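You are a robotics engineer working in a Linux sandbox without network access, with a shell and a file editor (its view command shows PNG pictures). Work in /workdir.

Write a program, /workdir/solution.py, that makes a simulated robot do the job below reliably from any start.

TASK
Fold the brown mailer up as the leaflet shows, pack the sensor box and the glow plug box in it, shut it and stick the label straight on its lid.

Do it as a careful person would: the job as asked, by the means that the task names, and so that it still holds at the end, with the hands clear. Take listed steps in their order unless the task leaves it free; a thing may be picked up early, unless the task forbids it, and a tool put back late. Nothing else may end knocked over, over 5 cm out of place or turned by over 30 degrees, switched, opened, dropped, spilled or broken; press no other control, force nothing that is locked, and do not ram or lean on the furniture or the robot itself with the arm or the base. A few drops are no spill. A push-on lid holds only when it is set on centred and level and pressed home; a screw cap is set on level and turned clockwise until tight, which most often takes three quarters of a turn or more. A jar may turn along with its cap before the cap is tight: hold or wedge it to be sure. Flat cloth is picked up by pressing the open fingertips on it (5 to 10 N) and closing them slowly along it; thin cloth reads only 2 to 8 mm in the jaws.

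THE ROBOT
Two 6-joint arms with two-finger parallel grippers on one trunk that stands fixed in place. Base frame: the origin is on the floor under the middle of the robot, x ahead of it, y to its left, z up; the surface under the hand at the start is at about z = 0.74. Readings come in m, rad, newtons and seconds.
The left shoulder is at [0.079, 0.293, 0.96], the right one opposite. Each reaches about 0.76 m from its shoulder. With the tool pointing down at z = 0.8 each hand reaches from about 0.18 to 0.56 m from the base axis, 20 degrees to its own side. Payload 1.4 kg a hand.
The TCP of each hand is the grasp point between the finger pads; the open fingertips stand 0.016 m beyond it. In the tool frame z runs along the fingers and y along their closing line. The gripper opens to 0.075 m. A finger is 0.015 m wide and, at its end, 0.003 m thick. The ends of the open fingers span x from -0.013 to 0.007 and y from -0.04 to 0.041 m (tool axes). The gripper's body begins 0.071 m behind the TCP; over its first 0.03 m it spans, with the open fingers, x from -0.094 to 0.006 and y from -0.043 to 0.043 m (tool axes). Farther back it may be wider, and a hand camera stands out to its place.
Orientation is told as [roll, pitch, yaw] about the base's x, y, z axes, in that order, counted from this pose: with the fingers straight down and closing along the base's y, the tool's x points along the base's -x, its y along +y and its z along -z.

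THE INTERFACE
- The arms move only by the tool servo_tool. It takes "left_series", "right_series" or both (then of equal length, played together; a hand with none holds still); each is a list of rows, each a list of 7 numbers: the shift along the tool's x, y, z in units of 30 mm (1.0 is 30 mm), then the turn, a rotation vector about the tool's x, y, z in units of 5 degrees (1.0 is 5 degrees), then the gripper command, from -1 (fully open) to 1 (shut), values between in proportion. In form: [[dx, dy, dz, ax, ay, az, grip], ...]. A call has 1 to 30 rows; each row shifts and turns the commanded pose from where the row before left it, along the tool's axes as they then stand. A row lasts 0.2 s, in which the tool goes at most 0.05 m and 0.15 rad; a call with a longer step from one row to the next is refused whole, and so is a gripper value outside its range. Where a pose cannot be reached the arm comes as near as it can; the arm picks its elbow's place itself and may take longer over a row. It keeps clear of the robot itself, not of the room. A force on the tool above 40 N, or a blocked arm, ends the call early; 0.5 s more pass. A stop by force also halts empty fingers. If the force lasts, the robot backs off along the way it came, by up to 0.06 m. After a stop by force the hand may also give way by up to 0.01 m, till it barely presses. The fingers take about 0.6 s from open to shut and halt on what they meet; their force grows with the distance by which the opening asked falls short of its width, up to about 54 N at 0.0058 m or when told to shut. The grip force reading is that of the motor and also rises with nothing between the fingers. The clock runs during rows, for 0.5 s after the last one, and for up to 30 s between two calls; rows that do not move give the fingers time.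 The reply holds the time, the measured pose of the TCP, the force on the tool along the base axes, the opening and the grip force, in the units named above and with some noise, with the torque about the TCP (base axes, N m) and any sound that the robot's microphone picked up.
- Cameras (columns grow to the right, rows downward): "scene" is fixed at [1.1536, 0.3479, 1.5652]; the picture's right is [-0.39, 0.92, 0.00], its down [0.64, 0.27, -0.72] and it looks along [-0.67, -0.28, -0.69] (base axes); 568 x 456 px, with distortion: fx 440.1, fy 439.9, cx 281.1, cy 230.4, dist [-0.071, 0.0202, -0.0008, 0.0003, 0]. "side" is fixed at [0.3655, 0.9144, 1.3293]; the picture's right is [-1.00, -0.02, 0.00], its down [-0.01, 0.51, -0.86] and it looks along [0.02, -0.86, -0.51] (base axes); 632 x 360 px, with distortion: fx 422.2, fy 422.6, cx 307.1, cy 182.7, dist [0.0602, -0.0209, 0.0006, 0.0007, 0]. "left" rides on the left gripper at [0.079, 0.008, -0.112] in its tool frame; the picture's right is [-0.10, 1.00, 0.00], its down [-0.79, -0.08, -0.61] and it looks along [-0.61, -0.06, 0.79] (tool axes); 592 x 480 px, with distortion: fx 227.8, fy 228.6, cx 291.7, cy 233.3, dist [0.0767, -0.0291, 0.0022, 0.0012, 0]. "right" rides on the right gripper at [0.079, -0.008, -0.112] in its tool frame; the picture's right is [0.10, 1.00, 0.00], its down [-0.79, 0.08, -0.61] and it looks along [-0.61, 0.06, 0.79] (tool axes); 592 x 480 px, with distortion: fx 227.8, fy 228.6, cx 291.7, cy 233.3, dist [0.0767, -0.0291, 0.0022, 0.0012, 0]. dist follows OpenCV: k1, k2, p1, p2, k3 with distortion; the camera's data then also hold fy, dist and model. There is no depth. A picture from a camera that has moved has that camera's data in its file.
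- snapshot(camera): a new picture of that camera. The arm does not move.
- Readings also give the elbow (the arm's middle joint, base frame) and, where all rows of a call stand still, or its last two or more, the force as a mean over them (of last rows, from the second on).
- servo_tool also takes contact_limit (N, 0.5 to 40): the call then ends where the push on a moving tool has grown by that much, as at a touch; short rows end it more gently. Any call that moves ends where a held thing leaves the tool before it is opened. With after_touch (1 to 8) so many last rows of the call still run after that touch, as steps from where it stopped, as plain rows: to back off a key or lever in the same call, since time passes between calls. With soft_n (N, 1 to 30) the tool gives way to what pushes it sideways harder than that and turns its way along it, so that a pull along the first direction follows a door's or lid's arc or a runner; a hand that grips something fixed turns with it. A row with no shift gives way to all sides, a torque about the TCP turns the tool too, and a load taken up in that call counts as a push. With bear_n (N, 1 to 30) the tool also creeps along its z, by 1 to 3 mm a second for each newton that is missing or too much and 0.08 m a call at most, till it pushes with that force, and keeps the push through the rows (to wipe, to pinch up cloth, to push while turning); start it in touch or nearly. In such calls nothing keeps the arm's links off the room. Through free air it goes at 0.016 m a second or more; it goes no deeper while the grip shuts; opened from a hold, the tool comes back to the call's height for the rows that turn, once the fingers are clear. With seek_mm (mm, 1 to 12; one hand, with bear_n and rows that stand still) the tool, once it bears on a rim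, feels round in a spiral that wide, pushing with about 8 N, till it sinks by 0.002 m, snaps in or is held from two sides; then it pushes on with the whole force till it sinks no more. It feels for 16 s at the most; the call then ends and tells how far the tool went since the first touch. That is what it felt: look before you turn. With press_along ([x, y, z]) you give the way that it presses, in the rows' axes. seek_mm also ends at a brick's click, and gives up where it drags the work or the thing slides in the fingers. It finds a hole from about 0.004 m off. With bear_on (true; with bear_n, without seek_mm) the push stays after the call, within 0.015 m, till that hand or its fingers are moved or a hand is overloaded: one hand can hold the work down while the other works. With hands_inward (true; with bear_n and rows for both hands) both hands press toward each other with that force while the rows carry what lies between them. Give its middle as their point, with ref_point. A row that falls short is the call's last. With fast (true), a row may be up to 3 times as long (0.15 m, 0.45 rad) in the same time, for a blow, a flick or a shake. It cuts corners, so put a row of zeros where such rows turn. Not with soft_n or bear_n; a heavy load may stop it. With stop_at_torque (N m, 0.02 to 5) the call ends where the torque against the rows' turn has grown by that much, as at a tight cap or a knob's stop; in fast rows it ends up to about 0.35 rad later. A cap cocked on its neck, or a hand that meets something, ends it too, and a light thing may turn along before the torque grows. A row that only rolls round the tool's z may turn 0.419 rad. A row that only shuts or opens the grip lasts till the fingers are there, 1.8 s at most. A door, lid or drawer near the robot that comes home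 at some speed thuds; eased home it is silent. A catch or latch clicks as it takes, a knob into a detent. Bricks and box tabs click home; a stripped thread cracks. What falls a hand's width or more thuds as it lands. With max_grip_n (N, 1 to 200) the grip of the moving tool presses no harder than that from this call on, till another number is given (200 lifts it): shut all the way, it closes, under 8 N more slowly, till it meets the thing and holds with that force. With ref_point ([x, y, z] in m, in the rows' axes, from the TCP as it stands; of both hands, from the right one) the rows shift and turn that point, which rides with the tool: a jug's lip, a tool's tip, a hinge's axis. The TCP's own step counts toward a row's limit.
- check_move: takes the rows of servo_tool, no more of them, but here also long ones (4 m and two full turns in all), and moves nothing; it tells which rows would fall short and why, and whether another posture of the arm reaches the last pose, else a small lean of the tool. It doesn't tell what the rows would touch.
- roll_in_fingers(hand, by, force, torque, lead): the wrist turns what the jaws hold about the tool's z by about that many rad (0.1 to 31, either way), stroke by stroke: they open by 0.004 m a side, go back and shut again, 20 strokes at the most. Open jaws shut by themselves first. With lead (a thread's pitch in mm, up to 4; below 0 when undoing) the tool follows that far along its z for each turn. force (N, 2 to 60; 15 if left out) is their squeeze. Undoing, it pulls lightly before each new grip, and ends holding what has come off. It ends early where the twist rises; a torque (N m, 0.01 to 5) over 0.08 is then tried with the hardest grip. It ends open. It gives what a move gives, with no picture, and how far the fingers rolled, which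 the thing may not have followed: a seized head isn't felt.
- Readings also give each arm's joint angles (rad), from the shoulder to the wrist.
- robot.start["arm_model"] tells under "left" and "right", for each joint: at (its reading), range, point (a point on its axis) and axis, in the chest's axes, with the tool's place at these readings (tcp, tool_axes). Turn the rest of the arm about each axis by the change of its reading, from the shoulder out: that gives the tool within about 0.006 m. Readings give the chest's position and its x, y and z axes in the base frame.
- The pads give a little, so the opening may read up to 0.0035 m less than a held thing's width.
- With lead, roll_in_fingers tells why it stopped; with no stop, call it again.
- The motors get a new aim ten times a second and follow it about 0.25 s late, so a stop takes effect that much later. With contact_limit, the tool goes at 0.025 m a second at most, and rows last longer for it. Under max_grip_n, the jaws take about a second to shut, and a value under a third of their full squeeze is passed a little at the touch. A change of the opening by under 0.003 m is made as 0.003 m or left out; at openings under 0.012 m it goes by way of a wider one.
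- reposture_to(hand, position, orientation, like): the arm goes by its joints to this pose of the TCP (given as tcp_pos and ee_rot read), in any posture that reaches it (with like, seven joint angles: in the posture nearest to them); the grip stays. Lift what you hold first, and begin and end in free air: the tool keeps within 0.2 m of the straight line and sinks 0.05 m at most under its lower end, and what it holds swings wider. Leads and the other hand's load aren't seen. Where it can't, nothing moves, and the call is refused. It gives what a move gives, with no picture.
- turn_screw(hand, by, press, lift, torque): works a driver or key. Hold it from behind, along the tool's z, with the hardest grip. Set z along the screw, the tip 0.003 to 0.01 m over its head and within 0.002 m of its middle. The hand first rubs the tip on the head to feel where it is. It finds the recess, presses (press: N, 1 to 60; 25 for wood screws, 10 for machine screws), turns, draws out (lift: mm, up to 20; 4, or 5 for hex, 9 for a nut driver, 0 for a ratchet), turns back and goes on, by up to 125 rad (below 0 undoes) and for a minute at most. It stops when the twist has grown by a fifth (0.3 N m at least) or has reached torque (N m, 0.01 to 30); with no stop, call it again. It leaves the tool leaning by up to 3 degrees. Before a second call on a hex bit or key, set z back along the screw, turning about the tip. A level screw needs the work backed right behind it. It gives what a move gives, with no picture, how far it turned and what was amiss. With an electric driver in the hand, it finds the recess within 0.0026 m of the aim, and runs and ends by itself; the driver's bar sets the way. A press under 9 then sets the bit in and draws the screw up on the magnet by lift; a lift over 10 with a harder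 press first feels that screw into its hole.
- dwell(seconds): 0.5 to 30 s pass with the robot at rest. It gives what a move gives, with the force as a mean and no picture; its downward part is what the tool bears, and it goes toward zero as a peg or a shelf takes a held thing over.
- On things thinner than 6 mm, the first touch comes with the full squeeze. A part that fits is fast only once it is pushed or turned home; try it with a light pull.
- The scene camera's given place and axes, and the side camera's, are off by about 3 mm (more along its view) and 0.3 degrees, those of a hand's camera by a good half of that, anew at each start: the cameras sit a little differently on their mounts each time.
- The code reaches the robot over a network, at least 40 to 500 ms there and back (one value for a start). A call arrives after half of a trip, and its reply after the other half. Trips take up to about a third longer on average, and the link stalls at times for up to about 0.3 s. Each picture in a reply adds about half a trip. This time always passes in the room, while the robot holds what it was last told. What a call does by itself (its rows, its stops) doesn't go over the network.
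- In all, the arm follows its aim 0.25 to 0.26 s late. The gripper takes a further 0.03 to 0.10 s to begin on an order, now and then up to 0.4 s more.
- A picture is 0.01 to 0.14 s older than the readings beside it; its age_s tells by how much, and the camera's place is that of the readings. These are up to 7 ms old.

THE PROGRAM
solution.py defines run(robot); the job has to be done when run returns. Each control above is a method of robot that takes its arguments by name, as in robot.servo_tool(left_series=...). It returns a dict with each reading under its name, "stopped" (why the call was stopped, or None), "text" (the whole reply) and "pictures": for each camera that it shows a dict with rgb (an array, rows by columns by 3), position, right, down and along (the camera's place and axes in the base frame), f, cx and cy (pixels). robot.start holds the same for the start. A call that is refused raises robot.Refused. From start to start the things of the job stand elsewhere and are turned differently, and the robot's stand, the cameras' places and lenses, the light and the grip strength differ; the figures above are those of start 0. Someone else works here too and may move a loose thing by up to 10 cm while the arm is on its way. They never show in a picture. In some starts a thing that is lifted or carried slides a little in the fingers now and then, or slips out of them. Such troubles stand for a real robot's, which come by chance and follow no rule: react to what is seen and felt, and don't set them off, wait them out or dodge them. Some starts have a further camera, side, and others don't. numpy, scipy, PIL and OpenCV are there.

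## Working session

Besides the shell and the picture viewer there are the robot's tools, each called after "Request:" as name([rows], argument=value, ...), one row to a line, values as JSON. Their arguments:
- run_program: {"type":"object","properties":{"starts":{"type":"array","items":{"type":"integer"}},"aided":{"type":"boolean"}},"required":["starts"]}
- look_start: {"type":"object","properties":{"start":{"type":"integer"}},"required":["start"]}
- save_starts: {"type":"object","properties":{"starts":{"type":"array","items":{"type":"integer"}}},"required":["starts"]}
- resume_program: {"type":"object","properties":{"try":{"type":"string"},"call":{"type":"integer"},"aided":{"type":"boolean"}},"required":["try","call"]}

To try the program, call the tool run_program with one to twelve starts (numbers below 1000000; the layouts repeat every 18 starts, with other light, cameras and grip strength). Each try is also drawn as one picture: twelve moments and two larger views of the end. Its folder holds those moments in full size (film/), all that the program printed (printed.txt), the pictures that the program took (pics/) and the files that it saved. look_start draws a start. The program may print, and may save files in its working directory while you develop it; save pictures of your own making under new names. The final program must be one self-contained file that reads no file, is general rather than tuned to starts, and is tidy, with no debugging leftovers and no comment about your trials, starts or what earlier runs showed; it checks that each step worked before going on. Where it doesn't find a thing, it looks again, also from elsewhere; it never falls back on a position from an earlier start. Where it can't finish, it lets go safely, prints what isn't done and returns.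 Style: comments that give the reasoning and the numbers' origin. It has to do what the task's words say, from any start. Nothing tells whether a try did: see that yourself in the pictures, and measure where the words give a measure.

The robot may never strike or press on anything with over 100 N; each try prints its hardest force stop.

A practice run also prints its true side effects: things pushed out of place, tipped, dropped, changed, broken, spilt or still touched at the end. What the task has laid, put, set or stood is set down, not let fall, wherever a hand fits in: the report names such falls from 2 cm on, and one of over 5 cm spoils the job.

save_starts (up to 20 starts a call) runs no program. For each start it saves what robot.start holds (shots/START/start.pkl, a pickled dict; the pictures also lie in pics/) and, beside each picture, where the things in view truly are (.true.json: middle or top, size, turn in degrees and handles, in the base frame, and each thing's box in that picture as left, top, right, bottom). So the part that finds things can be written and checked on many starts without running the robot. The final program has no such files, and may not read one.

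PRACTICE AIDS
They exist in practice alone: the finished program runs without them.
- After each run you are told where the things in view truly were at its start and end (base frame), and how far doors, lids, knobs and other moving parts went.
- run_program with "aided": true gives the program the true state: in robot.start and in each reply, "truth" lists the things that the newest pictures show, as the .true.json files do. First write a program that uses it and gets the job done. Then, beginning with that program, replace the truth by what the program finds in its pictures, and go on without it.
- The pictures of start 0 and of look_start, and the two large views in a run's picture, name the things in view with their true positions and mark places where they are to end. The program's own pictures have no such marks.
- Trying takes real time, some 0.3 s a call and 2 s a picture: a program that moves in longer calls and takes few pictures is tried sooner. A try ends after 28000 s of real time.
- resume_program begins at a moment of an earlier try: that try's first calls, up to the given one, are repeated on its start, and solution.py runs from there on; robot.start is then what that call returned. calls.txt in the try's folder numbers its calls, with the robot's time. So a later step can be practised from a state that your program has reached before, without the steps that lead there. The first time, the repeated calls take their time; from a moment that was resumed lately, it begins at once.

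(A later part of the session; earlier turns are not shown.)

View /workdir/tmp/a.png

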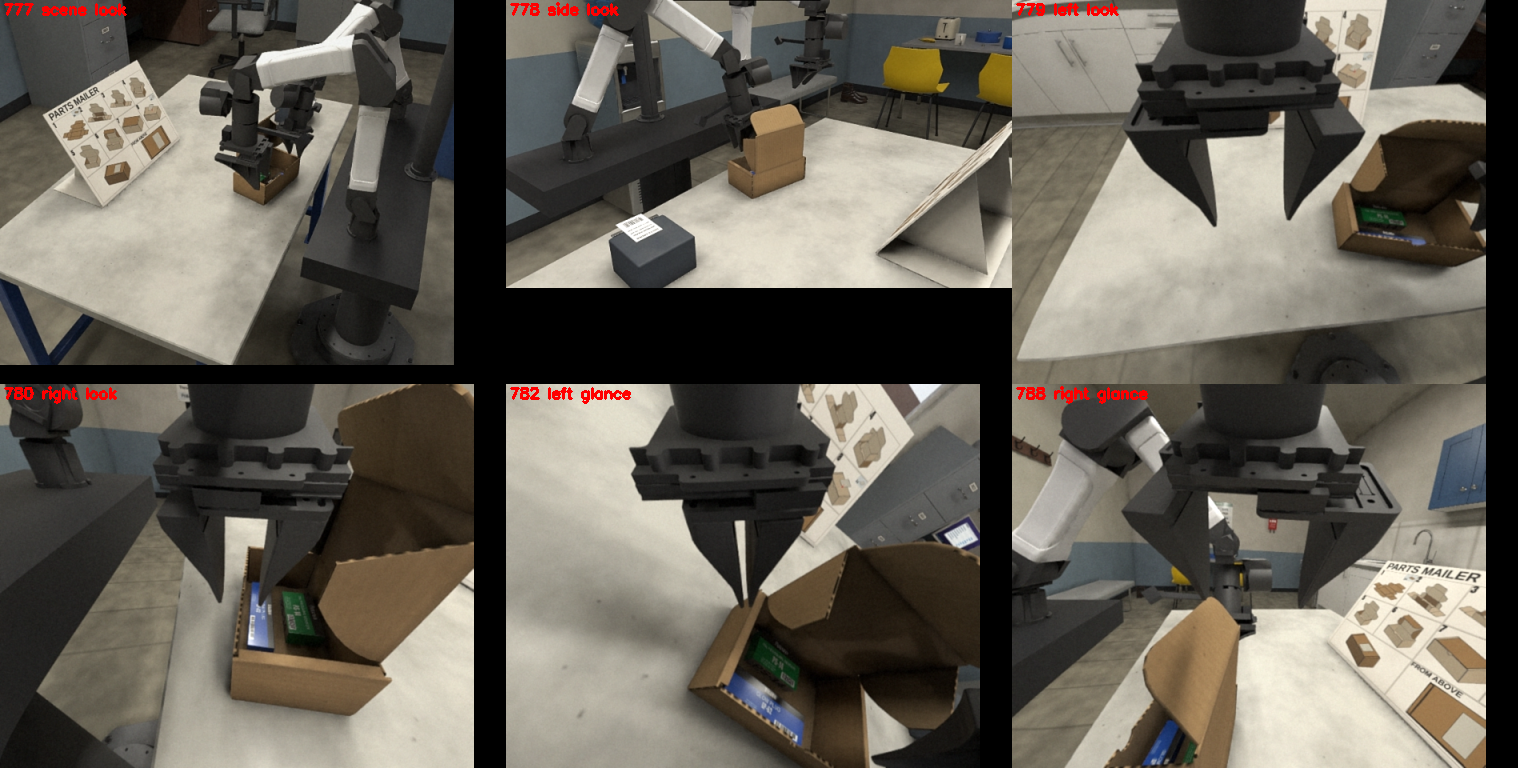

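```bash
cd /workdir && wc -l src/*.py && cat src/10_base.py src/30_mailer.py
```

```text
    94 src/10_base.py
   101 src/20_kin.py
    61 src/25_shape.py
   139 src/30_mailer.py
   180 src/40_vision.py
   226 src/45_track.py
   124 src/47_things.py
   262 src/50_rig.py
   184 src/60_aims.py
   287 src/70_watch.py
   386 src/75_handle.py
   400 src/80_job.py
    15 src/90_run.py
  2459 total
from contextlib import suppress
from functools import partial, reduce
from itertools import dropwhile

import cv2
import numpy as np
from scipy.ndimage import map_coordinates
from scipy.spatial.transform import Rotation

HANDS = ("left", "right")
OTHER = {"left": "right", "right": "left"}
TABLE = 0.740                      # height of the table top, from the robot's description
X, Y, Z = np.eye(3)
DOWN = np.diag([-1.0, 1.0, -1.0])  # tool axes at roll = pitch = yaw = 0
rad, deg, inverse = np.radians, np.degrees, np.linalg.inv


class Failed(Exception):
    """A step could not be done; the text says which."""


class Blocked(Failed):
    """No free way was found for an arm."""


class Moved(Failed):
    """A thing is no longer where the hand set out for."""


# ------------------------------------------------------------------ geometry

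def unit(v):
    v = np.asarray(v, float)
    return v / np.maximum(np.linalg.norm(v, axis=-1, keepdims=True), 1e-12)


def turn(w):
    """Rotation matrix of a rotation vector."""
    return cv2.Rodrigues(np.asarray(w, float))[0]


def turn_of(R):
    """Rotation vector of a rotation matrix."""
    return Rotation.from_matrix(R).as_rotvec()


def pose(p=(0, 0, 0), R=None):
    T = np.eye(4)
    T[:3, 3] = p
    if R is not None:
        T[:3, :3] = R
    return T


def about(point, w):
    """The rigid motion that turns by the rotation vector w about a point."""
    R = turn(w)
    return pose(point - R @ point, R)


def apply(T, P):
    """Points moved by a pose, or rows of points by a stack of poses."""
    return np.asarray(P, float) @ np.swapaxes(T[..., :3, :3], -1, -2) + (T[:3, 3] if T.ndim == 2 else T[:, None, :3, 3])


def shifted(T, d):
    return pose(T[:3, 3] + d, T[:3, :3])


def between(A, B, t):
    """The pose a share t of the way from A to B."""
    R = A[:3, :3] @ turn(t * turn_of(A[:3, :3].T @ B[:3, :3]))
    return pose(A[:3, 3] + t * (B[:3, 3] - A[:3, 3]), R)


def gap(A, B):
    """Distance and angle between two poses."""
    return np.linalg.norm(A[:3, 3] - B[:3, 3]), np.linalg.norm(turn_of(A[:3, :3].T @ B[:3, :3]))


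def heading(a):
    return np.array([np.cos(a), np.sin(a), 0.0])


def wrap(a, period=2 * np.pi):
    return (a + period / 2) % period - period / 2


def grid_of(*axes):
    return np.stack(np.meshgrid(*axes), -1).reshape(-1, len(axes))


def mm(*v):
    return np.array(v, float) / 1000


# ------------------------------------------------------------------ the mailer's shape
# Measured on rectified pictures of the flat blank, in mm. The mailer's frame has its origin under
# the middle of the floor panel, x along the front wall to the right and y toward the lid.

CARD = 0.0028                      # thickness
SIDE_X, TOP_X, INNER_X, END_X = 93.4, 160.2, 167.1, 231.5   # creases and end of a side wall
EAR_X, EAR_END, WING_X = 90.0, 139.5, 82.0
WALL_Y, LID_Y, TUCK_Y, TUCK_END, FRONT_END = 54.0, 121.0, 225.2, 286.0, 120.3


def _panels():
    """name: (parent, point on the crease, crease axis, outline)."""
    def whole(half):
        return half + [(-x, y) for x, y in half[::-1]]

    corner = [(57 + 20 * np.cos(a), 265.8 + 20 * np.sin(a)) for a in rad([0, 22, 45, 68, 90])]
    ear = [(EAR_X, 58), (EAR_END, 59), (EAR_END, 102), (116, 117), (EAR_X, 118)]
    panels = {
        "floor": (None, (0, 0), X, whole([(SIDE_X, -WALL_Y), (SIDE_X, WALL_Y)])),
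        "front": ("floor", (0, -WALL_Y), -X,
                  whole([(0.1, -109.5), (8, -112.5), (11, -FRONT_END), (EAR_X, -FRONT_END), (EAR_X, -WALL_Y)])),
        "back": ("floor", (0, WALL_Y), X, whole([(EAR_X, WALL_Y), (EAR_X, LID_Y)])),
        "lid": ("back", (0, LID_Y), X, whole([(WING_X, LID_Y), (WING_X, TUCK_Y)])),
        "tuck": ("lid", (0, TUCK_Y), X, whole([(77, TUCK_Y)] + corner)),
    }
    sided = {
        "front ear": ("front", EAR_X, [(x, -y) for x, y in ear]),
        "back ear": ("back", EAR_X, ear),
        "wing": ("lid", WING_X, [(WING_X, 123.5), (95, 125.5), (105, 131), (120, 143.6), (EAR_END, 167.5),
                                 (EAR_END, 198), (WING_X, 219.3)]),
        "outer": ("floor", SIDE_X, [(SIDE_X, -55.2), (TOP_X, -55.2), (TOP_X, 55.2), (SIDE_X, 55.2)]),
        "top": ("outer", TOP_X, [(TOP_X, -51.5), (INNER_X, -51.3), (INNER_X, 51.3), (TOP_X, 51.5)]),
        "inner": ("top", INNER_X, [(INNER_X, -51.3), (END_X, -48), (END_X, 48), (INNER_X, 51.3)]),
    }
    for side, s in (("left", -1), ("right", 1)):
        for name, (parent, x, outline) in sided.items():
            parent = parent if parent in panels else f"{side} {parent}"
            panels[f"{side} {name}"] = (parent, (s * x, 0), -s * Y, [(s * a, b) for a, b in outline])
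    return {name: (parent, mm(*point, CARD * 500), axis, np.array(outline) / 1000)
            for name, (parent, point, axis, outline) in panels.items()}


PANELS = _panels()
NAMES = list(PANELS)
CREASES = NAMES[1:]
SIDE = {"left": -1, "right": 1}    # sign of x in the mailer's frame


def _rim(step=0.006):
    """Points along every panel's outline: panel number, place and outward normal, all unfolded."""
    owner, place, normal = [], [], []
    for k, name in enumerate(NAMES):
        outline = PANELS[name][3]
        way = np.sign(cv2.contourArea(outline.astype(np.float32), oriented=True))
        for a, b in zip(outline, np.roll(outline, -1, 0)):
            n = int(round(np.linalg.norm(b - a) / step))
            for t in (np.arange(n) + 0.5) / max(n, 1):
                owner.append(k)
                place.append([*(a + t * (b - a)), CARD / 2])
                normal.append(way * unit([b[1] - a[1], a[0] - b[0], 0]))
    return np.array(owner), np.array(place), np.array(normal)


def _blank():
    """A map of the flat blank in mm, about its origin at (300, 300): the panels' numbers, or -1."""
    owners = np.full((600, 600), -1, np.int16)
    for k, name in enumerate(NAMES):
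        cv2.fillPoly(owners, [np.round((PANELS[name][3] * 1000 + 300) * 8).astype(np.int32)], k, shift=3)
    return owners


def panel_at(P):
    return BLANK[tuple(np.round(P[:, 1::-1] * 1000 + 300).astype(int).T)]


def hangs_on(name, crease):
    return name is not None and (name == crease or hangs_on(PANELS[name][0], crease))


BLANK = _blank()
ANCESTRY = np.array([[hangs_on(name, crease) for crease in CREASES] for name in NAMES])
RIM_OWNER, RIM_PLACE, RIM_NORMAL = _rim()
RIM_BEYOND = panel_at(RIM_PLACE + 0.0018 * RIM_NORMAL)      # the panel across a crease; -1 at a cut edge
FACE_PLACE = grid_of(np.arange(-0.234, 0.24, 0.012), np.arange(-0.12, 0.29, 0.012), [CARD / 2])
FACE_PLACE = FACE_PLACE[panel_at(FACE_PLACE) >= 0]
FACE_OWNER = panel_at(FACE_PLACE)


def frame_at(place):
    """The frame on the table at x, y, yaw; for rows of them, a stack of frames."""
    place = np.asarray(place, float)
    frame = np.broadcast_to(pose(TABLE * Z), place.shape[:-1] + (4, 4)).copy()
    c, s = np.cos(place[..., 2]), np.sin(place[..., 2])
    frame[..., 0, 0], frame[..., 0, 1], frame[..., 1, 0], frame[..., 1, 1] = c, -s, s, c
    frame[..., :2, 3] = place[..., :2]
    return frame


def place_of(frame):
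    return np.r_[frame[:2, 3], np.arctan2(frame[1, 0], frame[0, 0])]


def way_between(a, b):
    """The change of x, y, yaw from one place to another, turning the short way."""
    change = np.array(b - a)
    change[..., 2] = wrap(change[..., 2])
    return change


def way_length(change):
    return np.linalg.norm(change * [1, 1, 0.12], axis=-1)


def panel_poses(state):
    """Where each panel's unfolded coordinates lie. state: x, y, yaw, then the creases' angles."""
    poses = {"floor": frame_at(state[:3])}
    for name, angle in zip(CREASES, state[3:]):
        parent, point, axis, _ = PANELS[name]
        poses[name] = poses[parent] @ about(point, axis * angle)
    return poses


def panel_blocks(state, names=NAMES):
    poses = panel_poses(state)
    return [block(poses[name], [*PANELS[name][3].min(0), 0], [*PANELS[name][3].max(0), CARD]) for name in names]


def fine_outline(name, step=0.02):
    """A panel's outline with enough points to bend with a lens's distortion."""
    outline = np.pad(PANELS[name][3], [(0, 0), (0, 1)])
    return np.vstack([np.linspace(a, b, int(np.linalg.norm(b - a) / step) + 1, endpoint=False)
                      for a, b in zip(outline, np.roll(outline, -1, 0))])


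OUTLINES = {name: fine_outline(name) for name in NAMES}

BOXES = {"glow plug box": mm(115, 30, 19), "sensor box": mm(75, 42, 21)}
```

```bash
cd /workdir && cat src/45_track.py
```

```text
# ------------------------------------------------------------------ following the mailer

GOOD_FIT, POOR_FIT = 0.75, 0.5     # shares of the outline; a right model finds 0.8 to 0.95 of it, a wrong one under 0.4
SURE = 6.0                         # a crease counts as seen when its spread is under so many degrees
SWING = {"front": (0, 150), "back": (0, 130), "lid": (-45, 100), "tuck": (-45, 120), "ear": (-45, 130),
         "wing": (-30, 140), "outer": (0, 92), "top": (0, 100), "inner": (-6, 110)}


def twist_pose(T, twist):
    """T shifted by twist[:3] and turned in place by twist[3:]."""
    return pose(T[:3, 3] + twist[:3], turn(twist[3:]) @ T[:3, :3])


class Tracker:
    """One Kalman filter for the mailer, both arms' errors and the fixed cameras' errors.

    The mailer's outline is known, so each picture of it both finds the mailer and
    calibrates the camera that took it, and with a hand camera the arm.
    """

    def __init__(self, chains):
        self.chains = chains
        spreads = {"mailer": np.r_[0.1, 0.1, 1.0, np.full(len(CREASES), 1e-3)]}
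        spreads.update({hand: ARM_SPREAD for hand in HANDS})
        spreads.update({camera: np.r_[[0.004] * 3, [rad(0.3)] * 3] for camera in ("scene", "side")})
        ends = np.cumsum([len(s) for s in spreads.values()])
        self.part = {key: slice(end - len(s), end) for (key, s), end in zip(spreads.items(), ends)}
        self.x = np.zeros(ends[-1])
        self.cov = np.diag(np.concatenate(list(spreads.values())) ** 2)
        self.locked = set()     # creases that cannot move

    def __getitem__(self, key):
        return self.x[self.part[key]]

    @property
    def frame(self):
        return frame_at(self.x[:3])

    @property
    def frames(self):
        return np.array(list(panel_poses(self["mailer"]).values()))

    def angle(self, crease):
        return deg(self.x[3 + CREASES.index(crease)])

    def doubt(self, crease):
        i = 3 + CREASES.index(crease)
        return deg(np.sqrt(self.cov[i, i]))

    def _forget(self, i, value, spread):
        self.x[i] = value
        self.cov[i, :] = self.cov[:, i] = 0
        self.cov[i, i] = spread ** 2

    def expect(self, crease, angle, spread=12):
        """Start afresh on a crease that has been worked on (degrees)."""
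        self._forget(3 + CREASES.index(crease), rad(angle), rad(spread))

    def lock(self, crease, angle):
        self.expect(crease, angle, 0.5)
        self.locked.add(crease)

    def expect_place(self, place, spread):
        """Start afresh on x, y and yaw; the spread holds 0.14 m from the middle as well."""
        for i, s in enumerate((spread, spread, spread / 0.14)):
            self._forget(i, place[i], s)

    def loosen(self, spread, degrees):
        """The mailer may have slid by about this much, and what stands up may have swung."""
        swing = [degrees * (frame[2, 2] < 0.998 and name not in self.locked) for name, frame in zip(CREASES, self.frames[1:])]
        part = self.part["mailer"]
        self.cov[part, part] += np.diag(np.r_[spread, spread, spread / 0.14, rad(swing)]) ** 2

    # -------------------------------------------------------------- the cameras

    def camera_pose(self, view, error):
        if view.camera not in HANDS:
            return twist_pose(view.read, error)
        chain = self.chains[view.camera]
        seat = inverse(chain.tip(view.joints)) @ view.read
        return chain.tip(view.joints - view.bend, error) @ twist_pose(seat, np.r_[error[19:22], error[16:19]])

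    def place(self, view):
        view.pose = twist_pose(self.camera_pose(view, self[view.camera]), view.jitter)

    def _camera_slope(self, view):
        """How the camera's pose changes with each of its error terms."""
        error = self[view.camera]
        T = self.camera_pose(view, error)
        moved = [self.camera_pose(view, error + 1e-5 * e) for e in np.eye(len(error))]
        return np.array([np.r_[M[:3, 3] - T[:3, 3], turn_of(M[:3, :3] @ T[:3, :3].T)] for M in moved]).T / 1e-5

    # -------------------------------------------------------------- fine fitting

    @staticmethod
    def _slopes(view, frames, P, n, owner):
        """Change of each point's pixel along n with the mailer's state and with the camera's pose."""
        g = ((view.project(P + 1e-5 * np.eye(3)[:, None]) - view.project(P)) * n).sum(-1).T / 1e-5
        moment = np.cross(P, g)
        columns = [g[:, 0], g[:, 1], (moment - np.cross(frames[0, :3, 3], g))[:, 2]]
        for i, (name, frame) in enumerate(zip(CREASES, frames[1:])):
            point, axis = apply(frame, PANELS[name][1]), frame[:3, :3] @ PANELS[name][2]
            columns.append((moment @ axis - g @ np.cross(axis, point)) * ANCESTRY[owner, i])
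        return np.array(columns).T, -np.c_[g, moment - np.cross(view.eye, g)]

    def update(self, views):
        """Fits everything to the outline in these pictures, searching ever fewer pixels round by round.

        Returns the share of the expected outline that was found in place.
        """
        prior, size = self.x.copy(), len(self.x)
        slopes = [self._camera_slope(view) for view in views]
        spread = np.diag(np.concatenate([np.zeros(size)] + [view.play ** 2 for view in views]))
        spread[:size, :size] = self.cov
        known = inverse(spread)
        for view in views:
            view.jitter = np.zeros(6)
            self.place(view)
        for most in (30, 18, 11, 7, 4, 3):
            frames, found = self.frames, []
            for k, (view, slope) in enumerate(zip(views, slopes)):
                P, n, owner = silhouette(view, frames)
                by_mailer, by_camera = self._slopes(view, frames, P, n, owner)
                J = np.zeros((len(P), len(spread)))
                J[:, self.part["mailer"]] = by_mailer
                J[:, self.part[view.camera]] = by_camera @ slope
                J[:, size + 6 * k:][:, :6] = by_camera
                reach = np.minimum(most, 2.5 + 2.5 * np.sqrt(((J @ spread) * J).sum(1)))
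                found.append((J, reach, *find_edges(view, P, n, reach)))
            J, reach, offset, good = (np.concatenate(part) for part in zip(*found))
            away = np.concatenate([self.x - prior] + [view.jitter for view in views])
            rest = offset
            for _ in range(4):
                # Neighbouring points share their errors, so each counts as 1.2 px, not its true 0.3 px.
                weight = good / (1 + (rest / np.maximum(0.7, reach / 4)) ** 2) / np.maximum(1.2, reach / 3) ** 2
                normal = (J.T * weight) @ J + known
                step = np.linalg.solve(normal, (J.T * weight) @ offset - known @ away)
                rest = offset - J @ step
            self.x += step[:size]
            for view, jitter in zip(views, step[size:].reshape(-1, 6)):
                view.jitter = view.jitter + jitter
                self.place(view)
        self.cov = inverse(normal)[:size, :size]
        return (good & (np.abs(rest) < 2)).sum() / (len(good) + 3)

    # -------------------------------------------------------------- coarse searching

    def sweep(self, views, crease):
        """Tries all angles of a crease against the pictures and takes the best; tells whether that was news."""
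        i, frames, now, doubt = CREASES.index(crease), self.frames, self.angle(crease), self.doubt(crease)
        low, high = SWING[crease.split()[-1]]
        change = 3.0 * np.arange(min(0, (low - now) // 3), max(0, (high - now) // 3) + 1)
        point, axis = apply(frames[i + 1], PANELS[crease][1]), frames[i + 1, :3, :3] @ PANELS[crease][2]
        motions = np.array([about(point, axis * a) for a in rad(change)])
        guesses = np.where(ANCESTRY[:, i, None, None], motions[:, None] @ frames, frames)
        possible = (apply(guesses[:, i + 1], OUTLINES[crease])[..., 2].min(1) > TABLE - 0.003) | (change == 0)
        change, guesses = change[possible], guesses[possible]
        # It takes little to overrule what a hand should have done, and much for a crease that none has touched.
        score = sum(evidence(view, guesses, ANCESTRY[:, i]) for view in views)
        belief = score - np.minimum(0.5 * (change / max(doubt, 3)) ** 2, 3 if doubt > SURE else 15)
        best = np.argmax(belief)
        lead = score[best] - score[np.abs(change - change[best]) > 10].max(initial=-99)
        self.note(crease, now, now + change[best], lead, doubt)
        news = abs(change[best]) > 7
        if news or doubt > SURE:
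            self.expect(crease, now + change[best], 3.5 if lead > 2 else 12)
        return news

    def note(self, *a):
        pass

    def search(self, views, places, count):
        """From the best of these places, slides and turns the model until it lies on brown in all pictures."""
        points = apply(inverse(self.frame), carried(self.frames, FACE_OWNER, FACE_PLACE))[::4]

        def score(places):
            P, total = apply(frame_at(places), points), 0
            for view in views:
                uv = view.project(P)
                total = total + (view.shows(P, uv) * view.pick(view.card, uv).clip(max=0.2)).sum(1)
            return total

        found, scores, around = [], score(places), grid_of(*[[0, -1, 1]] * 3) * [1, 1, 8]
        for _ in range(3 * count):
            place = places[np.argmax(scores)]
            scores[way_length(way_between(place, places)) < 0.05] = -np.inf
            for step in 0.016 * 0.75 ** np.arange(9):
                near = score(place + step * around)
                place = place + step * around[np.argmax(near)]
            if all(way_length(way_between(place, other)) > 0.012 for _, other in found):
                found.append((near.max(), place))
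        return [place for _, place in sorted(found, key=lambda pair: -pair[0])[:count]]

    def _fit(self, views):
        for crease in CREASES:
            if self.doubt(crease) > SURE:
                self.sweep(views, crease)
        for _ in range(3):
            fit = self.update(views)
            if len(views) == 1 or fit < 0.35 or not any([self.sweep(views, crease) for crease in CREASES if crease not in self.locked]):
                break
        return fit, self.x.copy(), self.cov.copy()

    def follow(self, views, places=None, enough=POOR_FIT):
        """Brings the model up to date, searching these places if it is not where it should be.

        Returns the share of its outline that was found; if that is not enough, nothing is changed."""
        x, cov = self.x.copy(), self.cov.copy()
        best = self._fit(views)
        if places is not None and (best[0] < GOOD_FIT or cov[0, 0] > 0.01 ** 2):
            self.x = x.copy()
            for view in views:
                view.jitter = np.zeros(6)
                self.place(view)
            for place in self.search(views, places, 3):
                self.x, self.cov = x.copy(), cov.copy()
                self.expect_place(place, 0.006)
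                best = max(best, self._fit(views), key=lambda result: result[0])
                if best[0] > GOOD_FIT:
                    break
        self.x, self.cov = best[1:] if best[0] > enough else (x, cov)
        for view in views:
            self.place(view)
        return best[0]
```

```bash
cd /workdir && cat src/40_vision.py src/47_things.py
```

```text
# ------------------------------------------------------------------ pictures

class View:
    """One picture, its lens, and the camera's pose (read at first, then corrected)."""

    COARSE = 4      # pixels to a cell of the map of what screens the view

    def __init__(self, camera, picture, joints=None, bend=0, newtons=0):
        self.camera, self.joints, self.bend = camera, joints, bend
        self.rgb = np.asarray(picture["rgb"])
        self.height, self.width = self.rgb.shape[:2]
        self.focal = np.array([picture["f"], picture.get("fy", picture["f"])])
        self.centre = np.array([picture["cx"], picture["cy"]])
        self.dist = np.array(picture.get("dist", np.zeros(5)), float)
        axes = np.array([picture[k] for k in ("right", "down", "along")], float).T
        self.pose = self.read = pose(picture["position"], Rotation.from_matrix(axes).as_matrix())
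        # Play in the joints leaves a hand picture 0.6 mm and 0.1 degrees off the arm's model, more under load.
        self.play = np.repeat([0.0006, rad(0.1)], 3) * (1 + newtons / 3 if camera in HANDS else 0.3)
        self.jitter = np.zeros(6)
        # Logarithms turn the light's strength and a camera's colour cast into plain offsets.
        red, green, blue = np.moveaxis(cv2.GaussianBlur(np.log(self.rgb.astype(np.float32) + 6), (0, 0), 0.7), -1, 0)
        self.light, self.warmth = (red + green + blue) / 3, red - blue
        self.green = green - (2 * red + blue) / 3       # nil for card as for grey things
        smooth = cv2.GaussianBlur(np.log(self.rgb.mean(-1, dtype=np.float32) + 20), (0, 0), 0.9)
        self.slope = np.stack(np.gradient(smooth)[::-1], -1)
        self.card = self.sight_lines = self.robot_screen = self.screen = None

    def balance(self, table_light, table_warmth):
        """Rates each pixel from -1 (not card) to 1. Card is 0.45 warmer than the table, less where it glares."""
        self.warmth = self.warmth - table_warmth
        middle = np.interp(self.light, np.log([40, 150, 200]), [0.30, 0.27, 0.18]).astype(np.float32)
        brown = np.minimum((self.warmth - middle) / 0.12, (0.2 - np.abs(cv2.blur(self.green, (3, 3)))) / 0.05)
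        self.card = brown.clip(-1, 1) * ((self.light - np.log(12)) / 0.4).clip(0, 1)
        self.light = self.light - table_light

    def hide_robot(self, centres, radii):
        """Notes how far one can see in each direction before the robot is in the way."""
        cells = np.stack(np.meshgrid(*(np.arange(0, n + self.COARSE, self.COARSE) for n in (self.width, self.height))), -1)
        self.sight_lines = self.rays(cells).astype(np.float32).reshape(*cells.shape[:2], 3)
        centres = (centres - self.eye).astype(np.float32)
        along = self.sight_lines @ centres.T
        inside = (radii ** 2 - (centres ** 2).sum(1)).astype(np.float32) + along ** 2
        entry = along - np.sqrt(np.abs(inside))
        self.robot_screen = np.where((inside > 0) & (entry > 0.02), entry, np.inf).min(-1)

    def hide(self, blocks):
        """The same with these things in the way as well."""
        self.screen = self.robot_screen
        for back, low, high in [BEAM, *blocks]:
            lines = np.moveaxis(self.sight_lines @ back[:3, :3].T + 1e-9, -1, 0)
            first, second = ((corner - apply(back, self.eye))[:, None, None] / lines for corner in (low, high))
            entry, out = reduce(np.maximum, np.minimum(first, second)), reduce(np.minimum, np.maximum(first, second))
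            self.screen = np.where((0 < entry) & (entry < out), np.minimum(self.screen, entry), self.screen)

    @property
    def eye(self):
        return self.pose[:3, 3]

    def project(self, P):
        """Pixels of base-frame points; those far outside the view land far outside the picture."""
        c = (np.asarray(P, float) - self.eye) @ self.pose[:3, :3]
        depth = np.maximum(c[..., 2], 1e-3)
        x, y = c[..., 0] / depth, c[..., 1] / depth
        r2 = x * x + y * y
        near = np.minimum(r2, 3.0)      # the distortion polynomial holds only inside the picture
        k1, k2, p1, p2, k3 = self.dist
        radial = 1 + near * (k1 + near * (k2 + near * k3))
        fade = near / np.maximum(r2, 1e-12)
        u = x * radial + fade * (2 * p1 * x * y + p2 * (r2 + 2 * x * x))
        v = y * radial + fade * (2 * p2 * x * y + p1 * (r2 + 2 * y * y))
        return np.clip(np.stack([u, v], -1) * self.focal + self.centre, -2e4, 2e4)

    def rays(self, uv):
        """Base-frame directions through pixels."""
        K = np.array([[self.focal[0], 0, self.centre[0]], [0, self.focal[1], self.centre[1]], [0, 0, 1]])
        xy = cv2.undistortPoints(np.asarray(uv, float).reshape(-1, 1, 2), K, self.dist)[:, 0]
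        return unit(np.c_[xy, np.ones(len(xy))] @ self.pose[:3, :3].T)

    def on_level(self, uv, z):
        """Where the rays through pixels meet the level z."""
        d = self.rays(uv)
        return self.eye + d * ((z - self.eye[2]) / np.minimum(d[:, 2], -1e-6))[:, None]

    def holds(self, uv, border=3):
        return ((uv[..., 0] > border) & (uv[..., 0] < self.width - 1 - border)
                & (uv[..., 1] > border) & (uv[..., 1] < self.height - 1 - border))

    def shows(self, P, uv):
        """Whether these pixels lie in the picture with a free view as far as the points P."""
        return self.holds(uv) & (self.pick(self.screen, uv / self.COARSE) > np.linalg.norm(P - self.eye, axis=-1))

    @staticmethod
    def pick(image, uv):
        column, row = ((uv[..., i] + 0.5).astype(int).clip(0, image.shape[1 - i] - 1) for i in (0, 1))
        return image[row, column]

    def across(self, P, along):
        """Pixels of points on lines, and the pixel directions square to those lines."""
        uv = self.project(P)
        return uv, unit(self.project(P + 1e-4 * along) - uv)[..., ::-1] * [1, -1]

    def edge_strength(self, uv, n, spread):
        """The steepest change of brightness across a line, less that along it, within so many pixels."""
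        slope = self.pick(self.slope, uv + np.multiply.outer(np.linspace(-1, 1, 5), n * spread[..., None]))
        return (np.abs(slope[..., 0] * n[..., 0] + slope[..., 1] * n[..., 1])
                - np.abs(slope[..., 0] * n[..., 1] - slope[..., 1] * n[..., 0])).max(0)


def carried(frames, owner, P, directions=False):
    """Points of the flat blank, each taken along with its own panel."""
    own = frames[..., owner, :3, :]
    return (own[..., :3] @ P[..., None])[..., 0] + (0 if directions else own[..., 3])


def panel_hits(frames, eye, P):
    """How far beyond each point the ray to it meets each panel: negative before it, infinite if not at all."""
    R = frames[..., :3, :3]
    start, way = (eye - frames[..., None, :3, 3]) @ R, (P - eye)[..., None, :, :] @ R
    t = (CARD / 2 - start[..., 2]) / (way[..., 2] + 1e-12)
    x, y = (((start[..., i] + t * way[..., i]) * 1000 + 300.5).clip(0, 599).astype(int) for i in (0, 1))
    met = (BLANK[y, x] == np.arange(len(NAMES))[:, None]) & (t > 0)
    return np.where(met, (t - 1) * np.linalg.norm(P - eye, axis=-1)[..., None, :], np.inf)


def evidence(view, frames, moving):
    """How well a picture bears out each of a stack of guesses at the poses of the moving panels.

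    They should cover brown that no other panel explains, and their cut edges and sharp folds should
    show even against other card. A clear edge counts about 1 for each centimetre."""
    mine = moving[FACE_OWNER]
    P = carried(frames, FACE_OWNER[mine], FACE_PLACE[mine])
    uv, met = view.project(P), np.isfinite(panel_hits(frames, view.eye, P))
    facing = np.abs((frames[..., :3, 2][:, FACE_OWNER[mine]] * unit(P - view.eye)).sum(-1))
    share = facing * ~met[:, ~moving].any(1) / np.maximum(1, met.sum(1))
    score = 0.7 * (share * view.shows(P, uv) * view.pick(view.card, uv)).sum(1)
    mine = moving[RIM_OWNER] & (RIM_BEYOND < RIM_OWNER)
    ups = frames[..., :3, 2]
    sharp = (RIM_BEYOND[mine] < 0) | ((ups[:, RIM_OWNER[mine]] * ups[:, RIM_BEYOND[mine]]).sum(-1) < 0.7).all(0)
    P, along = carried(frames, RIM_OWNER[mine], RIM_PLACE[mine]), carried(frames, RIM_OWNER[mine], np.cross(Z, RIM_NORMAL[mine]), True)
    uv, n = view.across(P, along)
    length = np.linalg.norm(np.cross(along, unit(P - view.eye)), axis=-1)
    seen = sharp & view.shows(P, uv) & (panel_hits(frames, view.eye, P).min(1) > -0.001)
    strength = view.edge_strength(uv, n, (0.002 * view.focal[0] / np.linalg.norm(P - view.eye, axis=-1)).clip(0.7, 4))
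    return score + (seen * length * np.interp(strength, [0.005, 0.035], [-0.5, 0.6])).sum(1)


def silhouette(view, frames):
    """Points of the model that lie on its outline in this picture, with their outward pixel directions."""
    P, out = carried(frames, RIM_OWNER, RIM_PLACE), carried(frames, RIM_OWNER, RIM_NORMAL, True)
    up = frames[RIM_OWNER, :3, 2]
    uv, n = view.across(P, np.cross(up, out))
    n *= np.sign(((view.project(P + 1e-4 * out) - uv) * n).sum(1))[:, None]
    # Of the card's two faces, the one that stands farther out draws the outline.
    P = P + up * (CARD / 2) * np.sign(((view.project(P + 1e-4 * up) - uv) * n).sum(1))[:, None]
    uv = view.project(P)
    mask = np.zeros((view.height, view.width), np.uint8)
    for name, frame in zip(NAMES, frames):
        for face in view.project(apply(frame, OUTLINES[name] + CARD * np.array([[0 * Z], [Z]]))):
            cv2.fillPoly(mask, [np.round(face * 8).astype(np.int32)], 1, shift=3)
    mask = cv2.morphologyEx(mask, cv2.MORPH_CLOSE, np.ones((3, 3), np.uint8))
    free = view.shows(P, uv) & (view.pick(mask, uv + 2 * n) == 0) & (view.pick(mask, uv + 4 * n) == 0)
    return P[free], n[free], RIM_OWNER[free]


def find_edges(view, P, n, reach):
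    """Pixel offsets along n, each within its reach, to where the card ends, and which of them were found."""
    steps = np.arange(-reach.max(initial=1) - 3.5, reach.max(initial=1) + 3.6, 0.5)
    line = view.project(P)[:, None] + steps[:, None] * n[:, None]
    card = map_coordinates(view.card, [line[..., 1], line[..., 0]], order=1, mode="nearest")
    free, steps = view.shows(P[:, None], line), steps[4:-4]
    drop = (card[:, :-8] - card[:, 8:]) * free[:, :-8] * free[:, 8:]
    far = np.abs(steps) / reach[:, None]
    best = np.argmax(drop * (1 - 0.35 * far) * (far <= 1), 1)
    # Where the rating falls most steeply within 2 pixels of the best place is the edge.
    window = (best[:, None] + np.arange(9), best[:, None] + np.arange(8))
    fall = np.maximum(-np.diff(np.take_along_axis(card, window[0], 1)), 1e-3) ** 2
    offset = steps[0] - 1.75 + 0.5 * (fall * window[1]).sum(1) / fall.sum(1)
    return offset, drop[np.arange(len(P)), best] > 1


# ------------------------------------------------------------------ finding the other things
# Each rating runs from -1 to 1 over a picture whose light and warmth count from the table's.

def dark(view):
    return np.minimum((-view.light - 0.55) / 0.2, -view.card).clip(-1, 1)


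def housing(view):
    """The feeder is dark, but the label covers a third of it."""
    return dark(view).clip(-0.3)


def paper(view):
    return np.minimum((view.light + 0.6) / 0.2, -view.card).clip(-1, 1)


def printed(view):
    """The leaflet's drawings: pale brown patches close to white. Its margins and its back are blank."""
    size = np.ones((15, 15), np.uint8) if view.camera in HANDS else np.ones((9, 9), np.uint8)
    return np.minimum(cv2.dilate(view.warmth, size) / 0.05 - 2, cv2.dilate(paper(view), size)).clip(-0.2, 1)


def carton(view, colour):
    """A box's colour; its black stripe says nothing against it, and white print or glare little."""
    return np.maximum(colour.clip(-0.4, 1), 0.5 * dark(view) - 0.5)


def blue(view):
    return carton(view, np.minimum(-view.warmth, -view.green - view.warmth * 2 / 3) / 0.15 - 1.7)


def green(view):
    return carton(view, np.minimum(view.green - view.warmth / 3, view.green + view.warmth * 2 / 3) / 0.08 - 1.3)


class Shape:
    """A block as the cameras know it: points that show its colour, and points along its edges."""

    def __init__(self, size, rating, least=0.62, lean=0, step=0.006):
        self.size, self.rating, self.least, self.step = size, rating, least, step
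        self.seat = pose(R=turn(Y * rad(lean))) @ pose(size[2] / 2 * Z)
        self.radius = np.linalg.norm(size[:2]) / 2
        self.body = grid_of(*[np.linspace(-0.4, 0.4, 5) * s if s > 0.025 else [0.3 * s] for s in size])
        edges = []
        for along, a, b in (np.roll(np.eye(3), i, 0) for i in range(3)):
            count = int(14 * (size @ along) / size.max())
            for t, i, j in grid_of((np.arange(count) + 0.5) / max(count, 1) - 0.5, [-1, 1], [-1, 1]):
                edges.append([size * (t * along + (i * a + j * b) / 2), along, i * a, j * b])
        self.points, self.along, *self.faces = np.swapaxes(edges, 0, 1)

    def block(self, frame):
        return block(frame, self.size * [-0.5, -0.5, 0], self.size * [0.5, 0.5, 1])

    def _colour(self, view, rating, frames):
        """The mean rating of the body's points, and the share of them that is in sight."""
        P = apply(frames, self.body)
        uv = view.project(P)
        seen = view.shows(P, uv)
        return np.array([(seen * view.pick(rating, uv)).mean(1), seen.mean(1)])

    def _beside(self, view, rating, frames):
        """How much of the same colour there is 2 cm from the block's foot, on the sides in sight."""
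        out = np.repeat([X, -X, Y, -Y], 3, 0)
        foot = self.size * ((out - Z) / 2 + np.cross(Z, out) * np.tile([[-0.4], [0], [0.4]], (4, 1))) + 0.02 * out
        P = apply(frames, foot)
        uv, facing = view.project(P), ((apply(inverse(frames), [view.eye]) - foot) * out).sum(-1) > 0
        return (facing * view.shows(P, uv) * view.pick(rating, uv).clip(0)).sum(1) / np.maximum(1, facing.sum(1))

    def _edges(self, view, frames, tolerance):
        P, to_eye = apply(frames, self.points), apply(inverse(frames), [view.eye]) - self.points
        uv, n = view.across(P, self.along @ np.swapaxes(frames[:, :3, :3], 1, 2))
        facing = np.any([(to_eye * face).sum(-1) > 0 for face in self.faces], 0)
        seen = (facing & view.shows(P, uv)) / facing.sum(1, keepdims=True)
        strength = view.edge_strength(uv, n, tolerance * view.focal[0] / np.linalg.norm(to_eye, axis=-1))
        return np.array([(seen * np.interp(strength, [0.005, 0.05, 0.4], [-0.3, 0.6, 1.3])).sum(1), seen.sum(1)])

    def find(self, views, places, ground=np.eye(4)):
        """The block's frame if the pictures show it near one of these places; ground moves the table's plane."""
        ratings, around = [self.rating(view) for view in views], grid_of(*[[0, -1, 1, -2, 2, -3, 3]] * 3) / [1, 1, self.radius]

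        def rate(places, tolerance, weights):
            frames = ground @ frame_at(places) @ self.seat
            return (np.tensordot(weights, [self._colour(*pair, frames) for pair in zip(views, ratings)], 1),
                    np.tensordot(weights, [self._edges(view, frames, tolerance) for view in views], 1))

        frames = ground @ frame_at(places) @ self.seat
        standing_out = sum(self._colour(*pair, frames)[0] - 1.3 * self._beside(*pair, frames) for pair in zip(views, ratings))
        likely = np.argsort(-standing_out)[:800]
        places, scores = places[likely], 0.5 * standing_out[likely] + rate(places[likely], 1.3 * self.step, np.ones(len(views)))[1][0]
        best = (-np.inf, None)
        for _ in range(3):
            place = places[np.argmax(scores)]
            scores[np.linalg.norm((places - place) * [1, 1, self.radius], axis=1) < 4 * self.step] = -np.inf
            # The cameras disagree by some mm, so the one that sees the thing largest has the say.
            weights = np.array([view.focal[0] / gap(view.pose, ground @ frame_at(place))[0] / 400 for view in views]) ** 2
            for step in self.step / np.array([1, 3, 10]):
                near = place + step * around
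                body, edges = rate(near, 0.6 * step, weights)
                i = np.argmax(0.5 * body[0] + edges[0])
                place = near[i]
            body, edges = (part[..., 0].T for part in rate(place[None], 0.4 * self.step, np.eye(len(views))))
            match, seen = 0.5 * body[0] + edges[0], edges[1]
            self.note = [*getattr(self, "note", []), np.r_[body[0].max(), match.sum() / (seen.sum() + 1e-9), (match / (seen + 1e-9))[seen > 0.8].min(initial=9), seen.sum(), place]]
            # To one far camera, a table's leg may look like a small box; and none with a free view may show the place empty.
            witnesses = {view.camera for view, share in zip(views, seen) if share > 0.45}
            if (len(witnesses) + len(witnesses & set(HANDS)) > (self.radius < 0.1) and body[0].max() > 0.1
                    and match.sum() > self.least * seen.sum() and np.all(match[seen > 0.8] > 0.08)):
                best = max(best, (match.sum(), ground @ frame_at(place)), key=lambda found: found[0])
            if scores.max() <= 0:
                break
        return best[1]


SHAPES = {"glow plug box": Shape(BOXES["glow plug box"], blue), "sensor box": Shape(BOXES["sensor box"], green),
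          "feeder": Shape(mm(120, 118, 75), housing, 0.55), "label": Shape(mm(56, 80, 0), paper, 0.9),
          "easel": Shape(mm(0, 420, 297), printed, 0.5, lean=27, step=0.012)}
LABEL_ON_FEEDER = pose(mm(0, -43, 75))
# Where each is looked for: the part of the table within the arms' reach, and behind it for the leaflet.
HAUNTS = {name: grid_of(np.arange(0.22, 0.78, 0.016), np.arange(-0.2, 0.68, 0.016), rad(np.arange(0, 180, 20))) for name in BOXES}
HAUNTS["feeder"] = grid_of(np.arange(0.24, 0.7, 0.02), np.arange(-0.64, -0.05, 0.02), rad(np.arange(0, 90, 15)))
HAUNTS["easel"] = grid_of(np.arange(0.55, 0.9, 0.02), np.arange(-0.4, 0.41, 0.025), rad(np.arange(-30, 31, 6)))
HAUNTS["mailer"] = grid_of(np.arange(0.2, 0.65, 0.04), np.arange(-0.26, 0.36, 0.04), rad(np.arange(-180, 180, 20)))
```

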